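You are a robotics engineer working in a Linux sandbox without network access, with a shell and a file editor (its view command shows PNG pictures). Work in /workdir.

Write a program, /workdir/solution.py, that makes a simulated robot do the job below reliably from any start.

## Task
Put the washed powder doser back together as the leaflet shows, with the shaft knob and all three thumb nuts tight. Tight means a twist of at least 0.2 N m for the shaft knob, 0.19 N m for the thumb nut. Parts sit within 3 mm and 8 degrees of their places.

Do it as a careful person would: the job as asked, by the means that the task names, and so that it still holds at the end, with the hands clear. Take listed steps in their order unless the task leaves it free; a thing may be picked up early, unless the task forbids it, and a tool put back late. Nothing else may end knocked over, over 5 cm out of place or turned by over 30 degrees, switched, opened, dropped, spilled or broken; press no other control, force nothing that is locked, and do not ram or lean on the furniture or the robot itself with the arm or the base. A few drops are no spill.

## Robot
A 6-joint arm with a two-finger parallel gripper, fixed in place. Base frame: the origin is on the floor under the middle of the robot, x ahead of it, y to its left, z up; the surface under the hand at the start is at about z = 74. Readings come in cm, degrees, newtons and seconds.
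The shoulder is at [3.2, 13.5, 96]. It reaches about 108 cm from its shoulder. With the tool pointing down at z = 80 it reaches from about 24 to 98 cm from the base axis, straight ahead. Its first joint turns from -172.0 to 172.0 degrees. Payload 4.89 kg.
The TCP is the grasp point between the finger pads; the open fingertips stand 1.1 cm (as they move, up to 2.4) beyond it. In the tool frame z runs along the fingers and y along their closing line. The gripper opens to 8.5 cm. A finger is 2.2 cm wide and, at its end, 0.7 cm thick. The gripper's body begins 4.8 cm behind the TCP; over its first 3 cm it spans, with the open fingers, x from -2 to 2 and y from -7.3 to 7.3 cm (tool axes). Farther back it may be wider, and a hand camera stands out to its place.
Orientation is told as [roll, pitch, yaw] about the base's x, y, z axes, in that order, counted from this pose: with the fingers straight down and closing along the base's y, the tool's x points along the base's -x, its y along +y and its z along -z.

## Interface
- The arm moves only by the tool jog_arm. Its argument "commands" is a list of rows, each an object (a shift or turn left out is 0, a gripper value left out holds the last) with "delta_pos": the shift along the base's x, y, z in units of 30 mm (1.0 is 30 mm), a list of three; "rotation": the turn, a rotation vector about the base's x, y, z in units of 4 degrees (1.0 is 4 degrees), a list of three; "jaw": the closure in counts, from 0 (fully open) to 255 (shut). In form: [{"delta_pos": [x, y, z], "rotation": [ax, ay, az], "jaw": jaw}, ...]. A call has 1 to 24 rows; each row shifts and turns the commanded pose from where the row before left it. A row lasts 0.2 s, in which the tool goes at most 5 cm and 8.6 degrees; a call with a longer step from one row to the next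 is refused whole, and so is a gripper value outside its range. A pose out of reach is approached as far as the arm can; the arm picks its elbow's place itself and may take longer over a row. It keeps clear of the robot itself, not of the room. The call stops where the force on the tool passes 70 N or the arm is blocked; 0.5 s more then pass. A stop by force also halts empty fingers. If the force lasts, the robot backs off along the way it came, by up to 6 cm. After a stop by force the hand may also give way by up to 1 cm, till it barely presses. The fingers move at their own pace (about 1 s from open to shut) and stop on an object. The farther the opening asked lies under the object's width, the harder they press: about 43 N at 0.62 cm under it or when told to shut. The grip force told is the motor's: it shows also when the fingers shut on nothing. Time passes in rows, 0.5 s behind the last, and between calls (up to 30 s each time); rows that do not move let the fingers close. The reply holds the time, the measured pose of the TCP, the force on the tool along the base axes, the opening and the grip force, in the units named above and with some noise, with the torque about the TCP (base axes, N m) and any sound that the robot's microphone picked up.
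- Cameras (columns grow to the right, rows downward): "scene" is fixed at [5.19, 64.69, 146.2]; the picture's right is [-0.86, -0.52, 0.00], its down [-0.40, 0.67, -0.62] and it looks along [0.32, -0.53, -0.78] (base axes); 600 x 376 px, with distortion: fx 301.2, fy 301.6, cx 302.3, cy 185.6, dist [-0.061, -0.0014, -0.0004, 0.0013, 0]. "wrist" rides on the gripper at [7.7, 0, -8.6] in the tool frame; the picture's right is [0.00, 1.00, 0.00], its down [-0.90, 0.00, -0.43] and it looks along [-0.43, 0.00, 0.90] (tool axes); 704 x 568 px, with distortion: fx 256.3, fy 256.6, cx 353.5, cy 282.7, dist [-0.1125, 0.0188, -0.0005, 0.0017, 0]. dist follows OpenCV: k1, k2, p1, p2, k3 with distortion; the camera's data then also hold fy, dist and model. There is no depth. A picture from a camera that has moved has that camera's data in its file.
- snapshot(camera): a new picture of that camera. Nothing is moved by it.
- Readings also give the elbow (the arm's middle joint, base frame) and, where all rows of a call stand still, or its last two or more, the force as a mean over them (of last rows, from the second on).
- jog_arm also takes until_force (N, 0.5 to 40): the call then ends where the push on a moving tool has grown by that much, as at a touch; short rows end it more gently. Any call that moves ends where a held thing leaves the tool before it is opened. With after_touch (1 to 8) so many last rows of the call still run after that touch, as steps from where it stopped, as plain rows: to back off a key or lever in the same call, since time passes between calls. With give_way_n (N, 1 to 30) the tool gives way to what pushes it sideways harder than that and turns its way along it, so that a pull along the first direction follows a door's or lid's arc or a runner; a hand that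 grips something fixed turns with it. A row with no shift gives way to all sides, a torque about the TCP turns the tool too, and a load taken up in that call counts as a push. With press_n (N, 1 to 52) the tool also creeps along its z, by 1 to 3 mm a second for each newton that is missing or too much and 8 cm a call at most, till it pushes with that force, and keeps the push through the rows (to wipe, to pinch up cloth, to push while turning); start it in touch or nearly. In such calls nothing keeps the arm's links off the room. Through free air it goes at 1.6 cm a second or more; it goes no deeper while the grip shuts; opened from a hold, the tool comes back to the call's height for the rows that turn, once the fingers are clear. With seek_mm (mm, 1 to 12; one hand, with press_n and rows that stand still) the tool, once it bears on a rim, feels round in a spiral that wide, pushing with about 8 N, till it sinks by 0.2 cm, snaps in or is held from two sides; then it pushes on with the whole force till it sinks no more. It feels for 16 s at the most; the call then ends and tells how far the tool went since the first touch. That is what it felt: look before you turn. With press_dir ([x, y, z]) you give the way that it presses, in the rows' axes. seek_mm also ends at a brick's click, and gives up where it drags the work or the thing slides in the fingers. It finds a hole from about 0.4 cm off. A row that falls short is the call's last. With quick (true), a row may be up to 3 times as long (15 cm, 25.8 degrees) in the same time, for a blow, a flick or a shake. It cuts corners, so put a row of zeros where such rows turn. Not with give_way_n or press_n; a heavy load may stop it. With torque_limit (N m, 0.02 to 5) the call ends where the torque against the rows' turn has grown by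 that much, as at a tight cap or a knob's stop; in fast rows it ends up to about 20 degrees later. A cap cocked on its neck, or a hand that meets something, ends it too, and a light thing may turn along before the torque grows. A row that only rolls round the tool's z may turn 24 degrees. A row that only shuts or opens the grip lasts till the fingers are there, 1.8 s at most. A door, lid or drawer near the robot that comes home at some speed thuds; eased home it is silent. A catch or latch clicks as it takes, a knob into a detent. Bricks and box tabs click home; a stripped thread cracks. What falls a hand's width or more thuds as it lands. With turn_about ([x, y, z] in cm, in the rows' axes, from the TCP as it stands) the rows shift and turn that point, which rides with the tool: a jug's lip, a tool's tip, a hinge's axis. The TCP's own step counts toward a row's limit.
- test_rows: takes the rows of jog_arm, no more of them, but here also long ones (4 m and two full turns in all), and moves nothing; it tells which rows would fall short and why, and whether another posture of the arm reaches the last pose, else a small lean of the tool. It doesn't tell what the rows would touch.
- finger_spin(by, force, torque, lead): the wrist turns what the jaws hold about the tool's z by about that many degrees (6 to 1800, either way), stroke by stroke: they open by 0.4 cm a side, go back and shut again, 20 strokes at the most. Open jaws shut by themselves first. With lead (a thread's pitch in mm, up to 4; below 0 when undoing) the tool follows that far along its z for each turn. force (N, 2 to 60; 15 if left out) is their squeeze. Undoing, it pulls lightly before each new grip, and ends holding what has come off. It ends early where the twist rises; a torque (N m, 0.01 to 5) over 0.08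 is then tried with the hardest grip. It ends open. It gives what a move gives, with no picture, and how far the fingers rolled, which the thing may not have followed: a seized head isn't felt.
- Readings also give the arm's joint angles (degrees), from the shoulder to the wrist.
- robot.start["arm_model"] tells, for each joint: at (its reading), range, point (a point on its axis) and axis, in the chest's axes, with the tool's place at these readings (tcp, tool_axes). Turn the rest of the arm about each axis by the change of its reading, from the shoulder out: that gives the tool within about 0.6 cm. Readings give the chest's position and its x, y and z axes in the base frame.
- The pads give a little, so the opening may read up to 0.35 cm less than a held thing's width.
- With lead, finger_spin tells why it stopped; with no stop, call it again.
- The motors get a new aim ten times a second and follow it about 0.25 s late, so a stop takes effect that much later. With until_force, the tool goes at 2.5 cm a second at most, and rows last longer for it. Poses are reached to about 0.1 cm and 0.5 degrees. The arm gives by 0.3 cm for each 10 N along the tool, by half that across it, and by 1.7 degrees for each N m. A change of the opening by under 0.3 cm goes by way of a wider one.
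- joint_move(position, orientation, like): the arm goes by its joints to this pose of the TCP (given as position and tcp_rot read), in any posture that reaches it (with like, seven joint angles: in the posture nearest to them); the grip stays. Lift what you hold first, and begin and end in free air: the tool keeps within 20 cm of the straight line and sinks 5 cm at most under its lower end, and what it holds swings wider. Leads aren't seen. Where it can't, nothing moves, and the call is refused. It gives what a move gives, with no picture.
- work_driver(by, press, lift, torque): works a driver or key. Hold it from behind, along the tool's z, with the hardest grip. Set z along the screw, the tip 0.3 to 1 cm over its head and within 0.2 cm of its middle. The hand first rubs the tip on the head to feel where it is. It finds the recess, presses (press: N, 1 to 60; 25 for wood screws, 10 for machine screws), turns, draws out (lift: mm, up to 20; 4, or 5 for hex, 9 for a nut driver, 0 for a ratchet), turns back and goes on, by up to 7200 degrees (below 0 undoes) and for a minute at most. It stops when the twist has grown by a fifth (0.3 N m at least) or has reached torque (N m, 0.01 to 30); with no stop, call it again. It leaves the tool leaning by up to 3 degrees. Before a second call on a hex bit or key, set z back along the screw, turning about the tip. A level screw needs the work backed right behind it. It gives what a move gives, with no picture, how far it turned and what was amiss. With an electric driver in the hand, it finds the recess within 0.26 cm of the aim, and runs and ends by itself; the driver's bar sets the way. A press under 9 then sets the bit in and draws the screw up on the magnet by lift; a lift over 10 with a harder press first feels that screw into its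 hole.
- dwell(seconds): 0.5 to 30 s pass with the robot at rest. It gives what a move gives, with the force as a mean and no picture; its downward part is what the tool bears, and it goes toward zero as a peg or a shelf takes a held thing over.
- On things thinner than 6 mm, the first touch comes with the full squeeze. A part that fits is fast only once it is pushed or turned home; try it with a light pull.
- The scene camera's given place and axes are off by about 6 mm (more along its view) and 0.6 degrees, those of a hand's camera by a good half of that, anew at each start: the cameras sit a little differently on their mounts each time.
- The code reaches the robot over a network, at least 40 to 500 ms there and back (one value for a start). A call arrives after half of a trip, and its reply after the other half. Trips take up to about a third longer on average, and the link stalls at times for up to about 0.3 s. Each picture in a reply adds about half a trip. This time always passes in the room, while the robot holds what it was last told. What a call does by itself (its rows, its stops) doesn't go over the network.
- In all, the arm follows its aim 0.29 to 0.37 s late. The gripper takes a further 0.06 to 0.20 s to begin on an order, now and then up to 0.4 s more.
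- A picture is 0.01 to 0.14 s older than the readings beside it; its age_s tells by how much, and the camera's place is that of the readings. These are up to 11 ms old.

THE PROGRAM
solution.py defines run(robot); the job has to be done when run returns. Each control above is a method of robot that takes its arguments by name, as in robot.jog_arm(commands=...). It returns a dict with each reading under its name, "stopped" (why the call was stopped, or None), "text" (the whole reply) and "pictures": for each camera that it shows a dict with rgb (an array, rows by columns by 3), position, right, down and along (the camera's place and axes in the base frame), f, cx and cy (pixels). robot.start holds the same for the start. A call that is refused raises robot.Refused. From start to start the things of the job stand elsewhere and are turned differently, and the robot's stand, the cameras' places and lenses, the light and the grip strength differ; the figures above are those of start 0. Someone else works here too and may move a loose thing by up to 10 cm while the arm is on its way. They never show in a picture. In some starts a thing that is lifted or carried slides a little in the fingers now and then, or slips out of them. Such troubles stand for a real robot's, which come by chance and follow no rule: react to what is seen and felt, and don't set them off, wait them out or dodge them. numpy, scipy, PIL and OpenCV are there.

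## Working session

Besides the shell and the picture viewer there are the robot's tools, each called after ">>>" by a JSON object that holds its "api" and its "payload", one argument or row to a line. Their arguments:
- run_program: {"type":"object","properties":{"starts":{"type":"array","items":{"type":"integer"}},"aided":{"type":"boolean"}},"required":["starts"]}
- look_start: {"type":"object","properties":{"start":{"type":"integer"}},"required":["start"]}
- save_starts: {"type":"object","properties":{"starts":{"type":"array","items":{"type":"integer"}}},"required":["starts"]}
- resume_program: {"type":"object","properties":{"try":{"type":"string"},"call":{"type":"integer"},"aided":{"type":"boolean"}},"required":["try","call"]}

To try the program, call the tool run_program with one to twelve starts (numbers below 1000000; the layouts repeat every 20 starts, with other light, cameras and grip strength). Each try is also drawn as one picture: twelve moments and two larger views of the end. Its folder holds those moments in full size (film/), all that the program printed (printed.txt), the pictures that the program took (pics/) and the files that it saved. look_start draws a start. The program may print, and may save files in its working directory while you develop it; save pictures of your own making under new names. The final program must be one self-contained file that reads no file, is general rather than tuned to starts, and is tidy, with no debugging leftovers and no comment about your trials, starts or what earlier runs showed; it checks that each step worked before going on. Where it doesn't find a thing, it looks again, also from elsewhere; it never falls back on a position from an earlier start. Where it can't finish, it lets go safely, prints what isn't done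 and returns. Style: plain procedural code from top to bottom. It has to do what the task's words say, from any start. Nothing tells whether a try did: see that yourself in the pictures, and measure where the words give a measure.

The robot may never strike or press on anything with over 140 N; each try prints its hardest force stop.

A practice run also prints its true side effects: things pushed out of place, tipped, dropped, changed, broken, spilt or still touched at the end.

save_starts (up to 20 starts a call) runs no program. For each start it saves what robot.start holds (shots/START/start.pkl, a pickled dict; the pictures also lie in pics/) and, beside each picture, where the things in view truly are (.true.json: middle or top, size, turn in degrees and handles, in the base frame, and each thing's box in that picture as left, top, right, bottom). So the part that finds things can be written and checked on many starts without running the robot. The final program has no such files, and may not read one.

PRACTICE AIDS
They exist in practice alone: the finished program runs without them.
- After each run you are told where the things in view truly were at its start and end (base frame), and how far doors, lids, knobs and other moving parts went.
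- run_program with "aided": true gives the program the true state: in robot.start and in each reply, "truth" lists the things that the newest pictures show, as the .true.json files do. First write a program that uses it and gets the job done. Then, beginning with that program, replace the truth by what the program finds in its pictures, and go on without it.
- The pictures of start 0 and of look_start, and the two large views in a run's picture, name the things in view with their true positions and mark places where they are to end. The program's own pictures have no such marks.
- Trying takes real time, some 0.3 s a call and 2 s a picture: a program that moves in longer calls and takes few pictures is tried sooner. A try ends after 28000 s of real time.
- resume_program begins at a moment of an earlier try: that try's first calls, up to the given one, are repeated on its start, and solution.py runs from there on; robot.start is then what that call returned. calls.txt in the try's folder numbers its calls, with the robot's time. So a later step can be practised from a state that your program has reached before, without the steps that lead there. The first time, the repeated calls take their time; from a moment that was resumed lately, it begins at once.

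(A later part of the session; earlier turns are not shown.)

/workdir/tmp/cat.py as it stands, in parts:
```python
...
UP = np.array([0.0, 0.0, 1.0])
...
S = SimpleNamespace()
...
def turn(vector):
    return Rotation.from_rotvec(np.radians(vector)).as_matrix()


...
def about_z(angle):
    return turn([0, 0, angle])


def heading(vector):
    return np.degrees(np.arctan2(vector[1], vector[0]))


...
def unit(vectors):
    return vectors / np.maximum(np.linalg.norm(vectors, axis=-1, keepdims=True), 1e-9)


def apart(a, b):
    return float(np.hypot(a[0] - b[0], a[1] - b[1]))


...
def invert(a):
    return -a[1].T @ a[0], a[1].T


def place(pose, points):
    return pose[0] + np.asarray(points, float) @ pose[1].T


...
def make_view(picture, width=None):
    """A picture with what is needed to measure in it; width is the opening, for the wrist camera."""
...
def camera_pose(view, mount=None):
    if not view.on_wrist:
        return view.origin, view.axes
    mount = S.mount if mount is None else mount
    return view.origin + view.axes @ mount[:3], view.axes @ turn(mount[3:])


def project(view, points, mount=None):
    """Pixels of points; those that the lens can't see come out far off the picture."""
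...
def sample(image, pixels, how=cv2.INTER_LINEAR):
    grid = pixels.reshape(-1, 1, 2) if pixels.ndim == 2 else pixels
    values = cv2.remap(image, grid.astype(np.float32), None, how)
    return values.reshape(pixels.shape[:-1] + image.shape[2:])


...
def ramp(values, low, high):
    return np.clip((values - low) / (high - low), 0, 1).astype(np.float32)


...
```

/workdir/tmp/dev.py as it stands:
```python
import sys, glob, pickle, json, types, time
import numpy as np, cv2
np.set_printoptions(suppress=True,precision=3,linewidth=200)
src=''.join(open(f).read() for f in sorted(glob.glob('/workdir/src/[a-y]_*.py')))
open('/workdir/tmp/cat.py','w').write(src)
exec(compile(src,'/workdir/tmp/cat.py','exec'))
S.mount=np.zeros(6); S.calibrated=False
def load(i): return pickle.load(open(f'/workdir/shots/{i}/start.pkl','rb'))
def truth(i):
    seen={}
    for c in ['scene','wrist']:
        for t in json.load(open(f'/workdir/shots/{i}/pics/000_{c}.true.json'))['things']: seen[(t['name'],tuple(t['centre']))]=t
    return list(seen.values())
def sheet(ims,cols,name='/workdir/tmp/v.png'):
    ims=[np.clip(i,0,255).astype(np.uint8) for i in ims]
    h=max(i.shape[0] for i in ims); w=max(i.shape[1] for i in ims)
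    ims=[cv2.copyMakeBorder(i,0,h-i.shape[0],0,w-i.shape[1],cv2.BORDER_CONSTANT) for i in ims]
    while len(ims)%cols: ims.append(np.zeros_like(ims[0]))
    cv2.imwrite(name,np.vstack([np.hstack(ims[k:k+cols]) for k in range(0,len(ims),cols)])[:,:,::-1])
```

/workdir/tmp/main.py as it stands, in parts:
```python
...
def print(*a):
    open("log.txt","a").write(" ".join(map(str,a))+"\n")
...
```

>>> {"api": "run_program", "payload": {
  "starts": [0,1,2,7,8,9,12,13,15],
  "aided": true
}}

```text
start 0: the program ran to its end; ended at 52 s after 29 calls; force stops 0; side effects: none; picture: runs/007_start0/film.png
truly, at the start (base frame, cm): white dosing disc middle [39.6, 47.3, 75.3], turned -94.0 degrees; blue dosing disc middle [36.7, 1.8, 75.1], turned 87.0 degrees; dosing sleeve middle [27.4, 56.7, 76.3], turned 74.0 degrees; dosing sleeve middle [42.5, 60.5, 76.3], turned 53.0 degrees; dosing sleeve middle [61.1, 54.0, 76.3], turned -167.0 degrees; dosing sleeve middle [53.8, 53.5, 76.3], turned -54.0 degrees; dosing sleeve middle [56.3, 41.1, 76.3], turned 133.0 degrees; dosing sleeve middle [60.7, 59.9, 76.3], turned -114.0 degrees; spacer ring middle [50.6, 73.3, 74.6], turned 169.0 degrees; powder wiper middle [51.7, 7.1, 75.6], turned 11.0 degrees; hopper bridge middle [39.6, 26.0, 74.5], turned -98.0 degrees; steel hopper middle [64.3, 10.4, 79.6], turned -153.0 degrees; lump screen middle [43.9, -18.2, 75.5], turned -1.0 degrees; hopper lid middle [30.4, -14.2, 75.5], turned 2.0 degrees; shaft knob middle [33.6, 72.8, 75.1], turned 75.0 degrees; thumb nut middle [48.3, 59.3, 74.8], turned 4.0 degrees
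truly, at the end (base frame, cm): white dosing disc middle [39.6, 47.3, 75.3], turned -94.0 degrees; blue dosing disc middle [36.7, 1.8, 75.1], turned 87.0 degrees; dosing sleeve middle [27.4, 56.7, 76.3], turned 74.0 degrees; dosing sleeve middle [42.5, 60.5, 76.3], turned 53.0 degrees; dosing sleeve middle [61.1, 54.0, 76.3], turned -167.0 degrees; dosing sleeve middle [53.8, 53.5, 76.3], turned -54.0 degrees; dosing sleeve middle [56.3, 41.1, 76.3], turned 133.0 degrees; dosing sleeve middle [60.7, 59.9, 76.3], turned -114.0 degrees; spacer ring middle [50.6, 73.3, 74.6], turned 169.0 degrees; powder wiper middle [51.7, 7.1, 75.6], turned 11.0 degrees; hopper bridge middle [39.6, 26.0, 74.5], turned -98.0 degrees; steel hopper middle [64.3, 10.4, 79.6], turned -153.0 degrees; lump screen middle [43.9, -18.2, 75.5], turned -1.0 degrees; hopper lid middle [30.4, -14.2, 75.5], turned 2.0 degrees; shaft knob middle [33.6, 72.8, 75.1], turned 75.0 degrees; thumb nut middle [48.3, 59.3, 74.8], turned 4.0 degrees

start 1: the program ran to its end; ended at 50 s after 29 calls; force stops 0; side effects: none; picture: runs/007_start1/film.png
truly, at the start (base frame, cm): white dosing disc middle [61.9, -1.3, 75.3], turned -132.0 degrees; blue dosing disc middle [28.7, -36.6, 75.1], turned -128.0 degrees; dosing sleeve middle [68.0, -41.5, 76.3], turned -143.0 degrees; dosing sleeve middle [44.1, -23.0, 76.3], turned 143.0 degrees; dosing sleeve middle [49.6, -18.5, 76.3], turned 28.0 degrees; dosing sleeve middle [74.9, -10.2, 76.3], turned -116.0 degrees; dosing sleeve middle [68.1, -16.5, 76.3], turned 159.0 degrees; dosing sleeve middle [67.7, 13.8, 76.3], turned -173.0 degrees; spacer ring middle [74.0, -19.5, 74.6], turned -82.0 degrees; powder wiper middle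 [59.8, -50.0, 75.1], turned -178.0 degrees; hopper bridge middle [41.6, -13.6, 74.5], turned 44.0 degrees; steel hopper middle [33.6, -54.4, 80.2], turned -135.0 degrees; lump screen middle [25.1, -67.8, 75.5], turned 149.0 degrees; hopper lid middle [10.6, -49.0, 75.5], turned -159.0 degrees; shaft knob middle [87.6, -10.4, 75.1], turned 140.0 degrees; thumb nut middle [78.3, 10.7, 74.8], turned -157.0 degrees
truly, at the end (base frame, cm): white dosing disc middle [61.9, -1.3, 75.3], turned -132.0 degrees; blue dosing disc middle [28.7, -36.6, 75.1], turned -128.0 degrees; dosing sleeve middle [68.0, -41.5, 76.3], turned -143.0 degrees; dosing sleeve middle [44.1, -23.0, 76.3], turned 143.0 degrees; dosing sleeve middle [49.6, -18.5, 76.3], turned 28.0 degrees; dosing sleeve middle [74.9, -10.2, 76.3], turned -116.0 degrees; dosing sleeve middle [68.1, -16.5, 76.3], turned 159.0 degrees; dosing sleeve middle [67.7, 13.8, 76.3], turned -173.0 degrees; spacer ring middle [74.0, -19.5, 74.6], turned -82.0 degrees; powder wiper middle [59.8, -50.0, 75.1], turned -178.0 degrees; hopper bridge middle [41.6, -13.6, 74.5], turned 44.0 degrees; steel hopper middle [33.6, -54.4, 80.2], turned -135.0 degrees; lump screen middle [25.1, -67.8, 75.5], turned 149.0 degrees; hopper lid middle [10.6, -49.0, 75.5], turned -159.0 degrees; shaft knob middle [87.6, -10.4, 75.1], turned 140.0 degrees; thumb nut middle [78.3, 10.7, 74.8], turned -157.0 degrees

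start 2: the program ran to its end; ended at 60 s after 29 calls; force stops 0; side effects: none; picture: runs/007_start2/film.png
truly, at the start (base frame, cm): white dosing disc middle [75.4, -0.8, 75.3], turned -142.0 degrees; blue dosing disc middle [42.9, -33.1, 75.1], turned -139.0 degrees; dosing sleeve middle [100.6, -13.9, 76.3], turned 123.0 degrees; dosing sleeve middle [93.8, -19.7, 76.3], turned 164.0 degrees; dosing sleeve middle [91.7, 8.7, 76.3], turned 71.0 degrees; dosing sleeve middle [86.1, 15.9, 76.3], turned 92.0 degrees; dosing sleeve middle [90.8, -12.9, 76.3], turned -132.0 degrees; dosing sleeve middle [84.9, 6.5, 76.3], turned 15.0 degrees; spacer ring middle [93.2, 20.8, 74.6], turned 87.0 degrees; powder wiper middle [51.5, -23.3, 75.1], turned 163.0 degrees; hopper bridge middle [64.1, -24.2, 74.5], turned -143.0 degrees; steel hopper middle [66.1, -57.3, 79.6], turned -114.0 degrees; lump screen middle [40.1, -65.2, 75.5], turned -129.0 degrees; hopper lid middle [31.0, -45.7, 75.5], turned -40.0 degrees; shaft knob middle [105.6, -1.3, 75.1], turned -47.0 degrees; thumb nut middle [81.5, -19.4, 74.8], turned 65.0 degrees
truly, at the end (base frame, cm): white dosing disc middle [75.4, -0.8, 75.3], turned -142.0 degrees; blue dosing disc middle [42.9, -33.1, 75.1], turned -139.0 degrees; dosing sleeve middle [100.6, -13.9, 76.3], turned 123.0 degrees; dosing sleeve middle [93.8, -19.7, 76.3], turned 164.0 degrees; dosing sleeve middle [91.7, 8.7, 76.3], turned 71.0 degrees; dosing sleeve middle [86.1, 15.9, 76.3], turned 92.0 degrees; dosing sleeve middle [90.8, -12.9, 76.3], turned -132.0 degrees; dosing sleeve middle [84.9, 6.5, 76.3], turned 15.0 degrees; spacer ring middle [93.2, 20.8, 74.6], turned 87.0 degrees; powder wiper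 middle [51.5, -23.3, 75.1], turned 163.0 degrees; hopper bridge middle [64.1, -24.2, 74.5], turned -143.0 degrees; steel hopper middle [66.1, -57.3, 79.6], turned -114.0 degrees; lump screen middle [40.1, -65.2, 75.5], turned -129.0 degrees; hopper lid middle [31.0, -45.7, 75.5], turned -40.0 degrees; shaft knob middle [105.6, -1.3, 75.1], turned -47.0 degrees; thumb nut middle [81.5, -19.4, 74.8], turned 65.0 degrees

start 7: the program ran to its end; ended at 64 s after 29 calls; force stops 0; side effects: none; picture: runs/007_start7/film.png
truly, at the start (base frame, cm): white dosing disc middle [58.8, -7.4, 75.3], turned -145.0 degrees; blue dosing disc middle [18.4, -36.0, 75.1], turned -144.0 degrees; dosing sleeve middle [62.3, -20.9, 76.3], turned 139.0 degrees; dosing sleeve middle [71.8, 17.3, 76.3], turned 144.0 degrees; dosing sleeve middle [79.1, -3.8, 76.3], turned -156.0 degrees; dosing sleeve middle [68.9, -16.4, 76.3], turned 156.0 degrees; dosing sleeve middle [70.5, -25.1, 76.3], turned 99.0 degrees; dosing sleeve middle [56.9, 7.9, 76.3], turned 67.0 degrees; spacer ring middle [73.5, -0.2, 74.6], turned 156.0 degrees; powder wiper middle [45.5, -49.5, 75.1], turned 52.0 degrees; hopper bridge middle [43.6, -23.6, 74.5], turned -141.0 degrees; steel hopper middle [38.4, -62.4, 79.6], turned 131.0 degrees; lump screen middle [13.1, -54.6, 75.5], turned 116.0 degrees; hopper lid middle [25.9, -20.4, 75.5], turned -159.0 degrees; shaft knob middle [83.8, 2.5, 75.1], turned -97.0 degrees; thumb nut middle [43.9, -8.9, 74.8], turned 45.0 degrees
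truly, at the end (base frame, cm): white dosing disc middle [58.8, -7.4, 75.3], turned -145.0 degrees; blue dosing disc middle [18.4, -36.0, 75.1], turned -144.0 degrees; dosing sleeve middle [62.3, -20.9, 76.3], turned 139.0 degrees; dosing sleeve middle [79.1, -3.8, 76.3], turned -156.0 degrees; dosing sleeve middle [68.9, -16.4, 76.3], turned 156.0 degrees; dosing sleeve middle [70.5, -25.1, 76.3], turned 99.0 degrees; dosing sleeve middle [56.9, 7.9, 76.3], turned 67.0 degrees; spacer ring middle [73.5, -0.2, 74.6], turned 156.0 degrees; powder wiper middle [45.5, -49.5, 75.1], turned 52.0 degrees; hopper bridge middle [43.6, -23.6, 74.5], turned -141.0 degrees; steel hopper middle [38.4, -62.4, 79.6], turned 131.0 degrees; lump screen middle [13.1, -54.6, 75.5], turned 116.0 degrees; hopper lid middle [25.9, -20.4, 75.5], turned -159.0 degrees; shaft knob middle [83.8, 2.5, 75.1], turned -97.0 degrees; thumb nut middle [43.9, -8.9, 74.8], turned 45.0 degrees; thumb nut middle [68.1, 5.7, 74.8], turned 6.0 degrees

start 8: the program ran to its end; ended at 59 s after 29 calls; force stops 0; side effects: none; picture: runs/007_start8/film.png
truly, at the start (base frame, cm): white dosing disc middle [49.6, -7.1, 75.3], turned 142.0 degrees; blue dosing disc middle [22.5, -34.3, 75.1], turned -139.0 degrees; dosing sleeve middle [61.0, -19.1, 76.3], turned 108.0 degrees; dosing sleeve middle [67.9, -29.6, 76.3], turned 104.0 degrees; dosing sleeve middle [67.3, 0.1, 76.3], turned 111.0 degrees; dosing sleeve middle [74.3, -2.6, 76.3], turned -126.0 degrees; dosing sleeve middle [63.7, 7.9, 76.3], turned 25.0 degrees; dosing sleeve middle [66.4, -14.6, 76.3], turned -163.0 degrees; spacer ring middle [75.3, -19.8, 74.6], turned -6.0 degrees; powder wiper middle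 [33.6, -45.0, 75.4], turned -62.0 degrees; hopper bridge middle [35.0, -24.0, 74.5], turned -20.0 degrees; steel hopper middle [46.8, -61.9, 79.6], turned -50.0 degrees; lump screen middle [5.6, -56.3, 75.5], turned 49.0 degrees; hopper lid middle [8.9, -43.2, 75.5], turned -56.0 degrees; shaft knob middle [67.8, 18.8, 75.1], turned 172.0 degrees; thumb nut middle [68.8, 10.7, 74.8], turned -142.0 degrees
truly, at the end (base frame, cm): white dosing disc middle [49.6, -7.1, 75.3], turned 142.0 degrees; blue dosing disc middle [22.5, -34.3, 75.1], turned -139.0 degrees; dosing sleeve middle [61.0, -19.1, 76.3], turned 108.0 degrees; dosing sleeve middle [67.9, -29.6, 76.3], turned 104.0 degrees; dosing sleeve middle [67.3, 0.1, 76.3], turned 111.0 degrees; dosing sleeve middle [74.3, -2.6, 76.3], turned -126.0 degrees; dosing sleeve middle [63.7, 7.9, 76.3], turned 25.0 degrees; dosing sleeve middle [66.4, -14.6, 76.3], turned -163.0 degrees; spacer ring middle [75.3, -19.8, 74.6], turned -6.0 degrees; powder wiper middle [33.6, -45.0, 75.4], turned -62.0 degrees; hopper bridge middle [35.0, -24.0, 74.5], turned -20.0 degrees; steel hopper middle [46.8, -61.9, 79.6], turned -50.0 degrees; lump screen middle [5.6, -56.3, 75.5], turned 49.0 degrees; hopper lid middle [8.9, -43.2, 75.5], turned -56.0 degrees; shaft knob middle [67.8, 18.8, 75.1], turned 172.0 degrees; thumb nut middle [68.8, 10.7, 74.8], turned -142.0 degrees

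start 9: the program ran to its end; ended at 55 s after 29 calls; force stops 0; side effects: none; picture: runs/007_start9/film.png
truly, at the start (base frame, cm): white dosing disc middle [50.9, -4.9, 75.3], turned -135.0 degrees; blue dosing disc middle [23.4, -30.3, 75.1], turned 77.0 degrees; dosing sleeve middle [28.5, -16.3, 76.3], turned -35.0 degrees; dosing sleeve middle [61.0, -26.2, 76.3], turned 111.0 degrees; dosing sleeve middle [58.8, -16.2, 76.3], turned 49.0 degrees; dosing sleeve middle [78.9, -9.9, 76.3], turned 138.0 degrees; dosing sleeve middle [49.6, -19.6, 76.3], turned -147.0 degrees; dosing sleeve middle [66.6, -15.9, 76.3], turned -69.0 degrees; spacer ring middle [76.1, 7.5, 74.6], turned -37.0 degrees; powder wiper middle [30.5, -46.6, 75.7], turned -100.0 degrees; hopper bridge middle [39.1, -18.9, 74.5], turned -45.0 degrees; steel hopper middle [38.2, -54.7, 79.6], turned 147.0 degrees; lump screen middle [13.9, -66.0, 75.5], turned -39.0 degrees; hopper lid middle [13.3, -45.2, 75.5], turned -127.0 degrees; shaft knob middle [60.6, 3.4, 75.1], turned 82.0 degrees; thumb nut middle [69.2, -20.8, 74.8], turned -27.0 degrees
truly, at the end (base frame, cm): white dosing disc middle [50.9, -4.9, 75.3], turned -135.0 degrees; blue dosing disc middle [23.4, -30.3, 75.1], turned 77.0 degrees; dosing sleeve middle [28.5, -16.3, 76.3], turned -35.0 degrees; dosing sleeve middle [61.0, -26.2, 76.3], turned 111.0 degrees; dosing sleeve middle [58.8, -16.2, 76.3], turned 49.0 degrees; dosing sleeve middle [78.9, -9.9, 76.3], turned 138.0 degrees; dosing sleeve middle [49.6, -19.6, 76.3], turned -147.0 degrees; dosing sleeve middle [66.6, -15.9, 76.3], turned -69.0 degrees; spacer ring middle [76.1, 7.5, 74.6], turned -37.0 degrees; powder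 wiper middle [30.5, -46.6, 75.7], turned -100.0 degrees; hopper bridge middle [39.1, -18.9, 74.5], turned -45.0 degrees; steel hopper middle [38.2, -54.7, 79.6], turned 147.0 degrees; lump screen middle [13.9, -66.0, 75.5], turned -39.0 degrees; hopper lid middle [13.3, -45.2, 75.5], turned -127.0 degrees; shaft knob middle [60.6, 3.4, 75.1], turned 82.0 degrees; thumb nut middle [69.2, -20.8, 74.8], turned -27.0 degrees

start 12: the program ran to its end; ended at 51 s after 29 calls; force stops 0; side effects: none; picture: runs/007_start12/film.png
truly, at the start (base frame, cm): white dosing disc middle [50.7, 52.9, 75.3], turned -93.0 degrees; blue dosing disc middle [48.4, 3.7, 75.1], turned -86.0 degrees; dosing sleeve middle [66.9, 46.3, 76.3], turned 26.0 degrees; dosing sleeve middle [67.2, 67.9, 76.3], turned -120.0 degrees; dosing sleeve middle [73.6, 79.9, 76.3], turned 40.0 degrees; dosing sleeve middle [57.5, 29.7, 76.3], turned -107.0 degrees; dosing sleeve middle [64.0, 60.4, 76.3], turned 15.0 degrees; dosing sleeve middle [54.7, 64.7, 76.3], turned 79.0 degrees; spacer ring middle [72.4, 50.3, 74.6], turned 97.0 degrees; powder wiper middle [75.9, 10.9, 75.1], turned -4.0 degrees; hopper bridge middle [48.6, 29.1, 74.5], turned -92.0 degrees; steel hopper middle [72.3, -5.4, 80.2], turned -107.0 degrees; lump screen middle [47.9, -10.8, 75.5], turned -75.0 degrees; hopper lid middle [54.9, -25.0, 75.5], turned -91.0 degrees; shaft knob middle [53.1, 75.8, 75.1], turned 22.0 degrees; thumb nut middle [65.3, 54.7, 74.8], turned -106.0 degrees
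truly, at the end (base frame, cm): white dosing disc middle [50.7, 52.9, 75.3], turned -93.0 degrees; blue dosing disc middle [48.4, 3.7, 75.1], turned -86.0 degrees; dosing sleeve middle [66.9, 46.3, 76.3], turned 26.0 degrees; dosing sleeve middle [67.2, 67.9, 76.3], turned -120.0 degrees; dosing sleeve middle [73.6, 79.9, 76.3], turned 40.0 degrees; dosing sleeve middle [57.5, 29.7, 76.3], turned -107.0 degrees; dosing sleeve middle [64.0, 60.4, 76.3], turned 15.0 degrees; dosing sleeve middle [54.7, 64.7, 76.3], turned 79.0 degrees; spacer ring middle [72.4, 50.3, 74.6], turned 97.0 degrees; powder wiper middle [75.9, 10.9, 75.1], turned -4.0 degrees; hopper bridge middle [48.6, 29.1, 74.5], turned -92.0 degrees; steel hopper middle [72.3, -5.4, 80.2], turned -107.0 degrees; lump screen middle [47.9, -10.8, 75.5], turned -75.0 degrees; hopper lid middle [54.9, -25.0, 75.5], turned -91.0 degrees; shaft knob middle [53.1, 75.8, 75.1], turned 22.0 degrees; thumb nut middle [65.3, 54.7, 74.8], turned -106.0 degrees

start 13: the program ran to its end; ended at 57 s after 29 calls; force stops 0; side effects: none; picture: runs/007_start13/film.png
truly, at the start (base frame, cm): white dosing disc middle [60.5, 4.7, 75.3], turned -134.0 degrees; blue dosing disc middle [29.3, -27.1, 75.1], turned 136.0 degrees; dosing sleeve middle [82.3, -11.4, 76.3], turned -48.0 degrees; dosing sleeve middle [71.8, -15.2, 76.3], turned -48.0 degrees; dosing sleeve middle [82.3, 13.5, 76.3], turned 0.0 degrees; dosing sleeve middle [83.1, 0.5, 76.3], turned 82.0 degrees; dosing sleeve middle [69.1, -4.0, 76.3], turned -113.0 degrees; dosing sleeve middle [66.5, 15.2, 76.3], turned -67.0 degrees; spacer ring middle [87.4, 20.6, 74.6], turned -160.0 degrees; powder wiper middle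 [43.2, -32.8, 75.7], turned 41.0 degrees; hopper bridge middle [43.3, -10.3, 74.5], turned -111.0 degrees; steel hopper middle [38.8, -56.2, 80.2], turned -124.0 degrees; lump screen middle [48.6, -47.6, 75.5], turned 43.0 degrees; hopper lid middle [20.3, -48.2, 75.5], turned 137.0 degrees; shaft knob middle [89.6, -5.6, 75.1], turned 41.0 degrees; thumb nut middle [78.0, 16.4, 74.8], turned -132.0 degrees
truly, at the end (base frame, cm): white dosing disc middle [60.5, 4.7, 75.3], turned -134.0 degrees; blue dosing disc middle [29.3, -27.1, 75.1], turned 136.0 degrees; dosing sleeve middle [82.3, -11.4, 76.3], turned -48.0 degrees; dosing sleeve middle [71.8, -15.2, 76.3], turned -48.0 degrees; dosing sleeve middle [82.3, 13.5, 76.3], turned 0.0 degrees; dosing sleeve middle [83.1, 0.5, 76.3], turned 82.0 degrees; dosing sleeve middle [69.1, -4.0, 76.3], turned -113.0 degrees; dosing sleeve middle [66.5, 15.2, 76.3], turned -67.0 degrees; spacer ring middle [87.4, 20.6, 74.6], turned -160.0 degrees; powder wiper middle [43.2, -32.8, 75.7], turned 41.0 degrees; hopper bridge middle [43.3, -10.3, 74.5], turned -111.0 degrees; steel hopper middle [38.8, -56.2, 80.2], turned -124.0 degrees; lump screen middle [48.6, -47.6, 75.5], turned 43.0 degrees; shaft knob middle [89.6, -5.6, 75.1], turned 41.0 degrees; thumb nut middle [78.0, 16.4, 74.8], turned -132.0 degrees; thumb nut middle [98.8, 6.3, 74.8], turned -130.0 degrees

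start 15: the program ran to its end; ended at 54 s after 29 calls; force stops 0; side effects: none; picture: runs/007_start15/film.png
truly, at the start (base frame, cm): white dosing disc middle [59.5, -1.3, 75.3], turned -133.0 degrees; blue dosing disc middle [24.3, -37.9, 75.1], turned -16.0 degrees; dosing sleeve middle [77.7, -22.4, 76.3], turned -150.0 degrees; dosing sleeve middle [69.8, 8.9, 76.3], turned -137.0 degrees; dosing sleeve middle [69.2, -23.7, 76.3], turned -55.0 degrees; dosing sleeve middle [89.6, -5.8, 76.3], turned 22.0 degrees; dosing sleeve middle [67.3, -45.1, 76.3], turned 43.0 degrees; dosing sleeve middle [64.7, -20.7, 76.3], turned 55.0 degrees; spacer ring middle [78.3, -5.4, 74.6], turned 149.0 degrees; powder wiper middle [38.5, -47.6, 75.7], turned -135.0 degrees; hopper bridge middle [45.5, -22.4, 74.5], turned 10.0 degrees; steel hopper middle [48.7, -50.7, 79.6], turned -56.0 degrees; lump screen middle [20.9, -73.9, 75.5], turned -52.0 degrees; hopper lid middle [8.7, -50.4, 75.5], turned 21.0 degrees; shaft knob middle [91.1, 8.1, 75.1], turned -38.0 degrees; thumb nut middle [63.3, 12.0, 74.8], turned -147.0 degrees
truly, at the end (base frame, cm): white dosing disc middle [59.5, -1.3, 75.3], turned -133.0 degrees; blue dosing disc middle [24.3, -37.9, 75.1], turned -16.0 degrees; dosing sleeve middle [77.7, -22.4, 76.3], turned -150.0 degrees; dosing sleeve middle [69.2, -23.7, 76.3], turned -55.0 degrees; dosing sleeve middle [89.6, -5.8, 76.3], turned 22.0 degrees; dosing sleeve middle [67.3, -45.1, 76.3], turned 43.0 degrees; dosing sleeve middle [64.7, -20.7, 76.3], turned 55.0 degrees; spacer ring middle [78.3, -5.4, 74.6], turned 149.0 degrees; powder wiper middle [38.5, -47.6, 75.7], turned -135.0 degrees; hopper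 bridge middle [45.5, -22.4, 74.5], turned 10.0 degrees; steel hopper middle [48.7, -50.7, 79.6], turned -56.0 degrees; lump screen middle [20.9, -73.9, 75.5], turned -52.0 degrees; hopper lid middle [8.7, -50.4, 75.5], turned 21.0 degrees; shaft knob middle [91.1, 8.1, 75.1], turned -38.0 degrees; thumb nut middle [63.3, 12.0, 74.8], turned -147.0 degrees; wiper rest middle [38.5, -47.6, 74.8], turned -135.0 degrees
```

```bash
cd /workdir; ls runs; cat runs/*/log.txt | grep -v None
```

```text
002_start1
003_start0
004_start4
005_start4
006_start18
007_start0
007_start1
007_start12
007_start13
007_start15
007_start2
007_start7
007_start8
007_start9
0.8374720811843872 [53.5 25.  74. ] 0.0
0.9350551962852478 [ 59.5 -31.   74. ] -45.00000000000002
0.9125179648399353 [69.5 30.  74. ] 0.0
0.9071293473243713 [ 59.5 -24.   74. ] -45.00000000000002
0.8336005806922913 [ 56.  -34.5  74. ] -45.00000000000002
0.6572461128234863 [ 74.  -30.5  74. ] -45.00000000000002
0.7456333041191101 [ 52.5 -31.5  74. ] -45.00000000000002
0.8676931262016296 [ 48.5 -35.5  74. ] -45.00000000000002
0.8170585632324219 [ 48.5 -34.5  74. ] -45.00000000000002
```

```bash
cd /workdir; cat > src/c_fit.py <<'E'
# ---------------------------------------------------------------- shapes, and fitting them to pictures

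# Colour mixes that are high on a thing and low beside it; ANY takes every change of colour.
ANY, LIGHT, DARK, PALE = (0, 0, 0), (0.6, 0.6, 0.6), (-0.6, -0.6, -0.6), (0.9, -0.2, 0.9)
BLUE, RED, YELLOW, GREEN = (-0.6, -0.5, 1.1), (1.1, -0.7, -0.3), (1.0, 0.1, -1.1), (-1.4, 1.2, -0.2)


def outline(points, normals, low, high, mix):
    """Rows of an upright wall's edge: its foot, its top, the way to the open side, the colour mix."""
    ones = np.ones((len(points), 1))
    return np.c_[points, low * ones, points, high * ones, normals, 0 * ones, ones * mix]


def circle(radius, low, high, mix, at=(0, 0), hole=False):
    angles = np.linspace(0, 2 * np.pi, int(16 + 11 * radius), endpoint=False)
    normals = np.c_[np.cos(angles), np.sin(angles)]
    return outline(at + radius * normals, -normals if hole else normals, low, high, mix)


def polygon(corners, low, high, mix, hole=False, gap=0.5):
    sides = []
    for a, b in zip(np.array(corners, float), np.roll(corners, -1, 0)):
        count = max(2, int(np.linalg.norm(b - a) / gap))
        normal = unit(np.array([b[1] - a[1], a[0] - b[0]])) * (-1 if hole else 1)
        steps = (np.arange(count)[:, None] + 1) / (count + 1)
        sides.append(outline(a + steps * (b - a), np.tile(normal, (count, 1)), low, high, mix))
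    return np.vstack(sides)


def rectangle(half_x, half_y):
    return [(half_x, -half_y), (half_x, half_y), (-half_x, half_y), (-half_x, -half_y)]


def six_round(radius, first=0):
    return [radius * about_z(first + 60 * k)[:2, 0] for k in range(6)]


def star(low, high):
    angles = np.linspace(0, 2 * np.pi, 48, endpoint=False)
    points = (1.5 + 0.12 * np.cos(6 * angles))[:, None] * np.c_[np.cos(angles), np.sin(angles)]
    along = unit(np.roll(points, -1, 0) - np.roll(points, 1, 0))
    return outline(points, np.c_[along[:, 1], -along[:, 0]], low, high, DARK)


def shape(*outlines, posts=()):
    """posts are round columns (x, y, radius, foot, top) whose sides show as lines."""
    return SimpleNamespace(edges=np.vstack(outlines), posts=posts)


POCKETS = six_round(4.8)
WIPER_POST, BRIDGE_POSTS, HOPPER_SEAT = (-4.0, 10.0), ((4.8, 10.0), (4.8, -10.0)), (4.8, 0.0)
WIPER_HOLE = -3.05
BRIDGE_RIM = [(11.6, -1.4), (11.6, 1.4), (10.8, 2.2), (-10.8, 2.2),
              (-11.6, 1.4), (-11.6, -1.4), (-10.8, -2.2), (10.8, -2.2)]

SHAPES = {
    "doser": shape(polygon(rectangle(8.5, 12.5), 4.0, 4.0, PALE), circle(7.4, 4.5, 4.5, LIGHT)),
    "white disc": shape(circle(7.2, 0, 0.95, PALE), *[circle(1.645, 0.1, 0.9, PALE, at, True) for at in POCKETS]),
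    "blue disc": shape(circle(7.2, 0, 0.8, BLUE), *[circle(1.645, 0.2, 0.7, BLUE, at, True) for at in POCKETS]),
    "ring": shape(circle(1.6, 0.1, 1.15, RED), circle(0.96, 0.1, 1.15, RED, hole=True)),
    "sleeve": shape(circle(1.58, 4.57, 4.57, LIGHT), circle(1.4, 4.6, 4.6, LIGHT, hole=True)),
    "knob": shape(star(1.0, 2.15)),
    "nut": shape(circle(1.22, 0.1, 1.55, YELLOW)),
    "wiper": shape(polygon(rectangle(4.35, 1.1), 0, 1.2, GREEN, gap=0.25)),
    "bridge": shape(polygon(BRIDGE_RIM, 1.0, 1.0, PALE), circle(1.67, 0.9, 0.9, PALE, hole=True),
                    *[circle(0.47, 0.9, 0.9, PALE, (x, 0), True) for x in (-10, 10)]),
    "hopper": shape(circle(4.6, 11.3, 11.3, PALE), circle(4.4, 11.3, 11.3, LIGHT, hole=True)),
    "screen": shape(circle(4.2, 0.3, 0.3, PALE)),
    "lid": shape(circle(4.7, 0.55, 0.95, YELLOW)),
}


def visible_edges(view, form, pose, mount):
    """The points of the shape's silhouette in its own frame, with their pixels, normals and colour mixes."""
    eye = place(invert(pose), camera_pose(view, mount)[0])
    foot, top, normal, mix = np.split(form.edges, 4, axis=1)
    facing = ((eye - top) * normal).sum(1) * np.sign(eye[2] - top[:, 2]) > 0
    points, along = np.where(facing[:, None], foot, top), np.cross(UP, normal)
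    for x, y, radius, low, high in form.posts:
        toward = eye[:2] - (x, y)
        for side in (1, -1):
            out = about_z(heading(toward) + side * np.degrees(np.arccos(min(1, radius / apart(eye, (x, y))))))[:, 0]
            line = np.array([(x, y, z) + radius * out for z in np.arange(low, high, 0.15)])
            points, normal = np.r_[points, line], np.r_[normal, 0 * line + out]
            along, mix = np.r_[along, 0 * line + UP], np.r_[mix, 0 * line]
    pixels = project(view, place(pose, points), mount)
    way = project(view, place(pose, points + 0.02 * along), mount) - pixels
    across = unit(np.c_[way[:, 1], -way[:, 0]])
    opening = project(view, place(pose, points + 0.02 * normal), mount) - pixels
    across *= np.where((across * opening).sum(1, keepdims=True) < 0, -1, 1)
    seen = sample(view.free, pixels) > 0.99
    return points[seen], pixels[seen], across[seen], mix[seen]


def edge_offsets(view, pixels, across, mix, reach):
    """How far along each normal the best edge lies, in pixels, and how strong it is."""
    steps = np.arange(-reach - 1, reach + 1.01, 0.5)
    line = pixels[:, None] + steps[None, :, None] * across[:, None]
    side = 0.7 * np.c_[across[:, 1], -across[:, 0]][:, None]
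    colour = (sample(view.image, line + side, cv2.INTER_CUBIC) + sample(view.image, line - side, cv2.INTER_CUBIC)) / 2
    drop = colour[:, :-2] - colour[:, 2:]
    strength = np.where(mix.any(1)[:, None], (drop * mix[:, None]).sum(2), np.linalg.norm(drop, axis=2))
    before, here, after = strength[:, :-2], strength[:, 1:-1], strength[:, 2:]
    peaks = np.where((here >= before) & (here > after), here, 0)
    best = np.arange(len(pixels)), (peaks * np.exp(-0.5 * (steps[2:-2] / reach) ** 2)).argmax(1)
    bend = np.minimum(before[best] - 2 * here[best] + after[best], -1e-6)
    return steps[2:-2][best[1]] + np.clip(0.25 * (before[best] - after[best]) / bend, -0.3, 0.3), peaks[best]


def nudged(pose, change):
    return pose[0] + change[:3], turn(change[3:6]) @ pose[1]


ON_TABLE, FREE = (1, 1, 0, 0, 0, 10), (1, 1, 1, 10, 10, 10)


def fit(views, form, pose, slack=ON_TABLE, reaches=(5, 3, 2, 1.5), mount_slack=(0,) * 6):
    """Moves the pose (and the camera on its mount) till the shape's edges lie on those in the pictures.

    slack is how far each of the three shifts and three turns may be off. Returns the pose, the mount,
    the share of the edge points in view that found their edge, and their number.
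    """
    sigma = np.r_[slack, mount_slack, 0.3].astype(float)
    state, loose = np.zeros(13), np.flatnonzero(sigma)

    def misses(x):
        now, mount = nudged(pose, x), S.mount + x[6:12]
        return np.concatenate([((project(view, place(now, points), mount) - goals) * across).sum(1) + x[12]
                               for view, points, goals, across in pairs])

    for reach in reaches:
        pairs, weights = [], []
        for view in views:
            points, pixels, across, mix = visible_edges(view, form, nudged(pose, state), S.mount + state[6:12])
            if len(points):
                offsets, strength = edge_offsets(view, pixels, across, mix, reach)
                pairs.append((view, points, pixels + offsets[:, None] * across, across))
                weights.append(ramp(strength, 3, 12))
        if not pairs:
            return pose, S.mount, 0.0, 0
        weights = np.concatenate(weights)
        miss = misses(state)
        slopes = np.stack([(misses(state + 1e-3 * np.eye(13)[k]) - miss) / 1e-3 for k in loose], 1)
        change = np.zeros(len(loose))
        for scale in reach * np.array([1, 0.6, 0.4, 0.3, 0.25, 0.25]):
            trust = weights / (1 + ((miss + slopes @ change) / scale) ** 2) ** 2
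            normal = slopes.T @ (slopes * trust[:, None]) + np.diag(sigma[loose] ** -2.0)
            change = -np.linalg.solve(normal, slopes.T @ (trust * miss) + state[loose] / sigma[loose] ** 2)
        state[loose] += change
    support = float(np.mean(weights * (np.abs(misses(state)) < 0.8)))
    return nudged(pose, state), S.mount + state[6:12], support, len(weights)


E
cat >> tmp/dev.py <<'E'
S.pivot=np.array([6.,0,96])
def survey(i):
    f=sorted(glob.glob(f'/workdir/runs/*_start{i}/survey.pkl'))[-1]
    return pickle.load(open(f,'rb'))
def draw(v,items,s=1,crop=None):
    im=cv2.resize(np.clip(255*(v.image/255)**.8,0,255).astype(np.uint8),None,fx=s,fy=s,interpolation=cv2.INTER_CUBIC)
    for form,pose in items:
        for q in visible_edges(v,form,pose,S.mount)[1]: cv2.circle(im,tuple(((q+.5)*s*16-8).astype(int)),int(8*min(s,2)),(255,0,255),-1,cv2.LINE_AA,4)
    if crop is not None:
        x,y,h=crop; im=cv2.getRectSubPix(im,(int(2*h*s),int(2*h*s)),(float(x*s),float(y*s)))
    return im
E
cat > tmp/a.py <<'E'
exec(open('/workdir/tmp/dev.py').read())
cal={}
for i in (0,1,2,7,8,9,12,13,15,18):
    base,out=survey(i); S.mount=np.zeros(6); S.calibrated=False
    V=[make_view(o['pic'],8.53) for o in out]
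    t=time.time()
    base,m,sup,n=fit(V[:1],SHAPES['doser'],base,reaches=(8,5,3))
    base,m,sup,n=fit(V[1:],SHAPES['doser'],base,(1,1,0,0,0,5),(10,7,5,3,2,1.5,1.5),(.4,.4,.4,.5,.5,.5))
    b2,m2,sup2,n=fit(V[9:],SHAPES['doser'],base,(1,1,1,0,0,5),(10,7,5,3,2,1.5,1.5),(.4,.4,.4,.5,.5,.5))
    print(i,base[0],round(heading(base[1][:,0]),2),m,round(sup,2),n,'|',b2[0]-base[0],round(heading(b2[1][:,0]),2),m2-m,round(time.time()-t,1))
    S.mount=m; cal[i]=base,m
    for p,r,lo,hi in ((WIPER_POST,1,5,9.5),(BRIDGE_POSTS[0],.8,5,10.5),(BRIDGE_POSTS[1],.8,5,10.5)):
        f=shape(np.zeros((0,12)),posts=[(*p,r,lo,hi)])
        q,_,sup,n=fit(V[9:],f,base,(1,1,0,0,0,0)); print('    ',(base[1].T@(q[0]-base[0]))[:2],round(sup,2),end='')
    print()
pickle.dump(cal,open('tmp/cal.pkl','wb'))
E
python3 tmp/a.py
```

```text
0 [53.985 24.984 74.   ] -0.02 [-0.027  0.407  0.382  0.002  0.003 -0.302] 0.84 1233 | [ 0.008  0.008 -0.143] -0.05 [ 0.071 -0.099  0.069 -0.095 -0.155 -0.04 ] 0.5
     [0.014 0.068] 0.73     [0.076 0.108] 0.78     [ 0.114 -0.042] 0.74
1 [ 59.31 -31.09  74.  ] -45.03 [-0.02  -0.052  0.174  0.203  0.124  0.023] 0.82 1247 | [ 0.021  0.01  -0.142] -45.21 [ 0.118 -0.09   0.09  -0.037 -0.289  0.062] 0.4
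     [ 0.013 -0.001] 0.74     [0.059 0.102] 0.73     [ 0.08  -0.018] 0.9
2 [ 73.493 -31.114  74.   ] -45.05 [-0.025  0.018 -0.943 -0.101 -0.061  0.   ] 0.86 1282 | [ 0.013  0.002 -0.182] -45.05 [ 0.028 -0.049  0.099  0.049 -0.056 -0.035] 0.4
     [0.007 0.022] 0.9     [0.036 0.037] 0.79     [ 0.081 -0.016] 0.77
7 [ 52.249 -31.17   74.   ] -45.04 [-0.059 -0.193 -0.011  0.259  0.206 -0.201] 0.81 1270 | [ 0.014  0.002 -0.184] -45.18 [ 0.075 -0.111  0.099 -0.092 -0.2    0.079] 0.4
     [0.012 0.004] 0.84     [0.037 0.091] 0.84     [ 0.069 -0.028] 0.83
8 [ 48.704 -34.711  74.   ] -45.04 [ 0.432 -0.171 -0.715 -0.018  0.121  0.262] 0.86 1277 | [ 0.016  0.003 -0.111] -45.0 [-0.001 -0.048  0.048 -0.022  0.014 -0.022] 0.5
     [ 0.019 -0.002] 0.82     [0.052 0.072] 0.85     [ 0.05  -0.005] 0.83
9 [ 48.734 -34.691  74.   ] -45.05 [ 0.28   0.29   0.119 -0.    -0.15   0.067] 0.83 1258 | [ 0.025  0.008 -0.173] -45.01 [-0.006 -0.117  0.042 -0.146  0.035 -0.016] 0.4
     [0.011 0.024] 0.82     [0.04 0.08] 0.84     [0.021 0.004] 0.85
12 [69.028 30.011 74.   ] -0.08 [ 0.002  0.077 -0.57   0.229  0.357  0.213] 0.85 1277 | [ 0.009  0.022 -0.169] -0.21 [ 0.076 -0.132  0.081 -0.136 -0.184  0.054] 0.4
     [ 0.023 -0.056] 0.73     [0.019 0.03 ] 0.72     [0.04  0.009] 0.85
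13 [ 59.379 -24.084  74.   ] -45.05 [ 0.067  0.221 -0.445  0.377 -0.075 -0.215] 0.83 1274 | [ 0.019  0.009 -0.132] -45.29 [ 0.104 -0.129  0.031 -0.182 -0.275  0.114] 0.4
     [ 0.008 -0.015] 0.78     [0.05  0.074] 0.78     [0.025 0.01 ] 0.84
15 [ 55.88  -34.613  74.   ] -45.07 [ 0.231 -0.039 -0.104 -0.002 -0.161 -0.025] 0.83 1266 | [ 0.011 -0.005 -0.161] -44.98 [ 0.058 -0.134  0.055 -0.178 -0.09  -0.131] 0.4
     [ 0.005 -0.041] 0.75     [0.034 0.05 ] 0.8     [ 0.025 -0.009] 0.89
18 [ 59.387 -66.454  74.   ] -45.02 [ 0.073  0.117 -0.522  0.185 -0.018 -0.27 ] 0.87 1257 | [ 0.024  0.001 -0.147] -44.94 [ 0.003 -0.078  0.043 -0.062  0.032 -0.13 ] 0.4
     [0.019 0.043] 0.88     [0.052 0.051] 0.76     [0.038 0.001] 0.81
```

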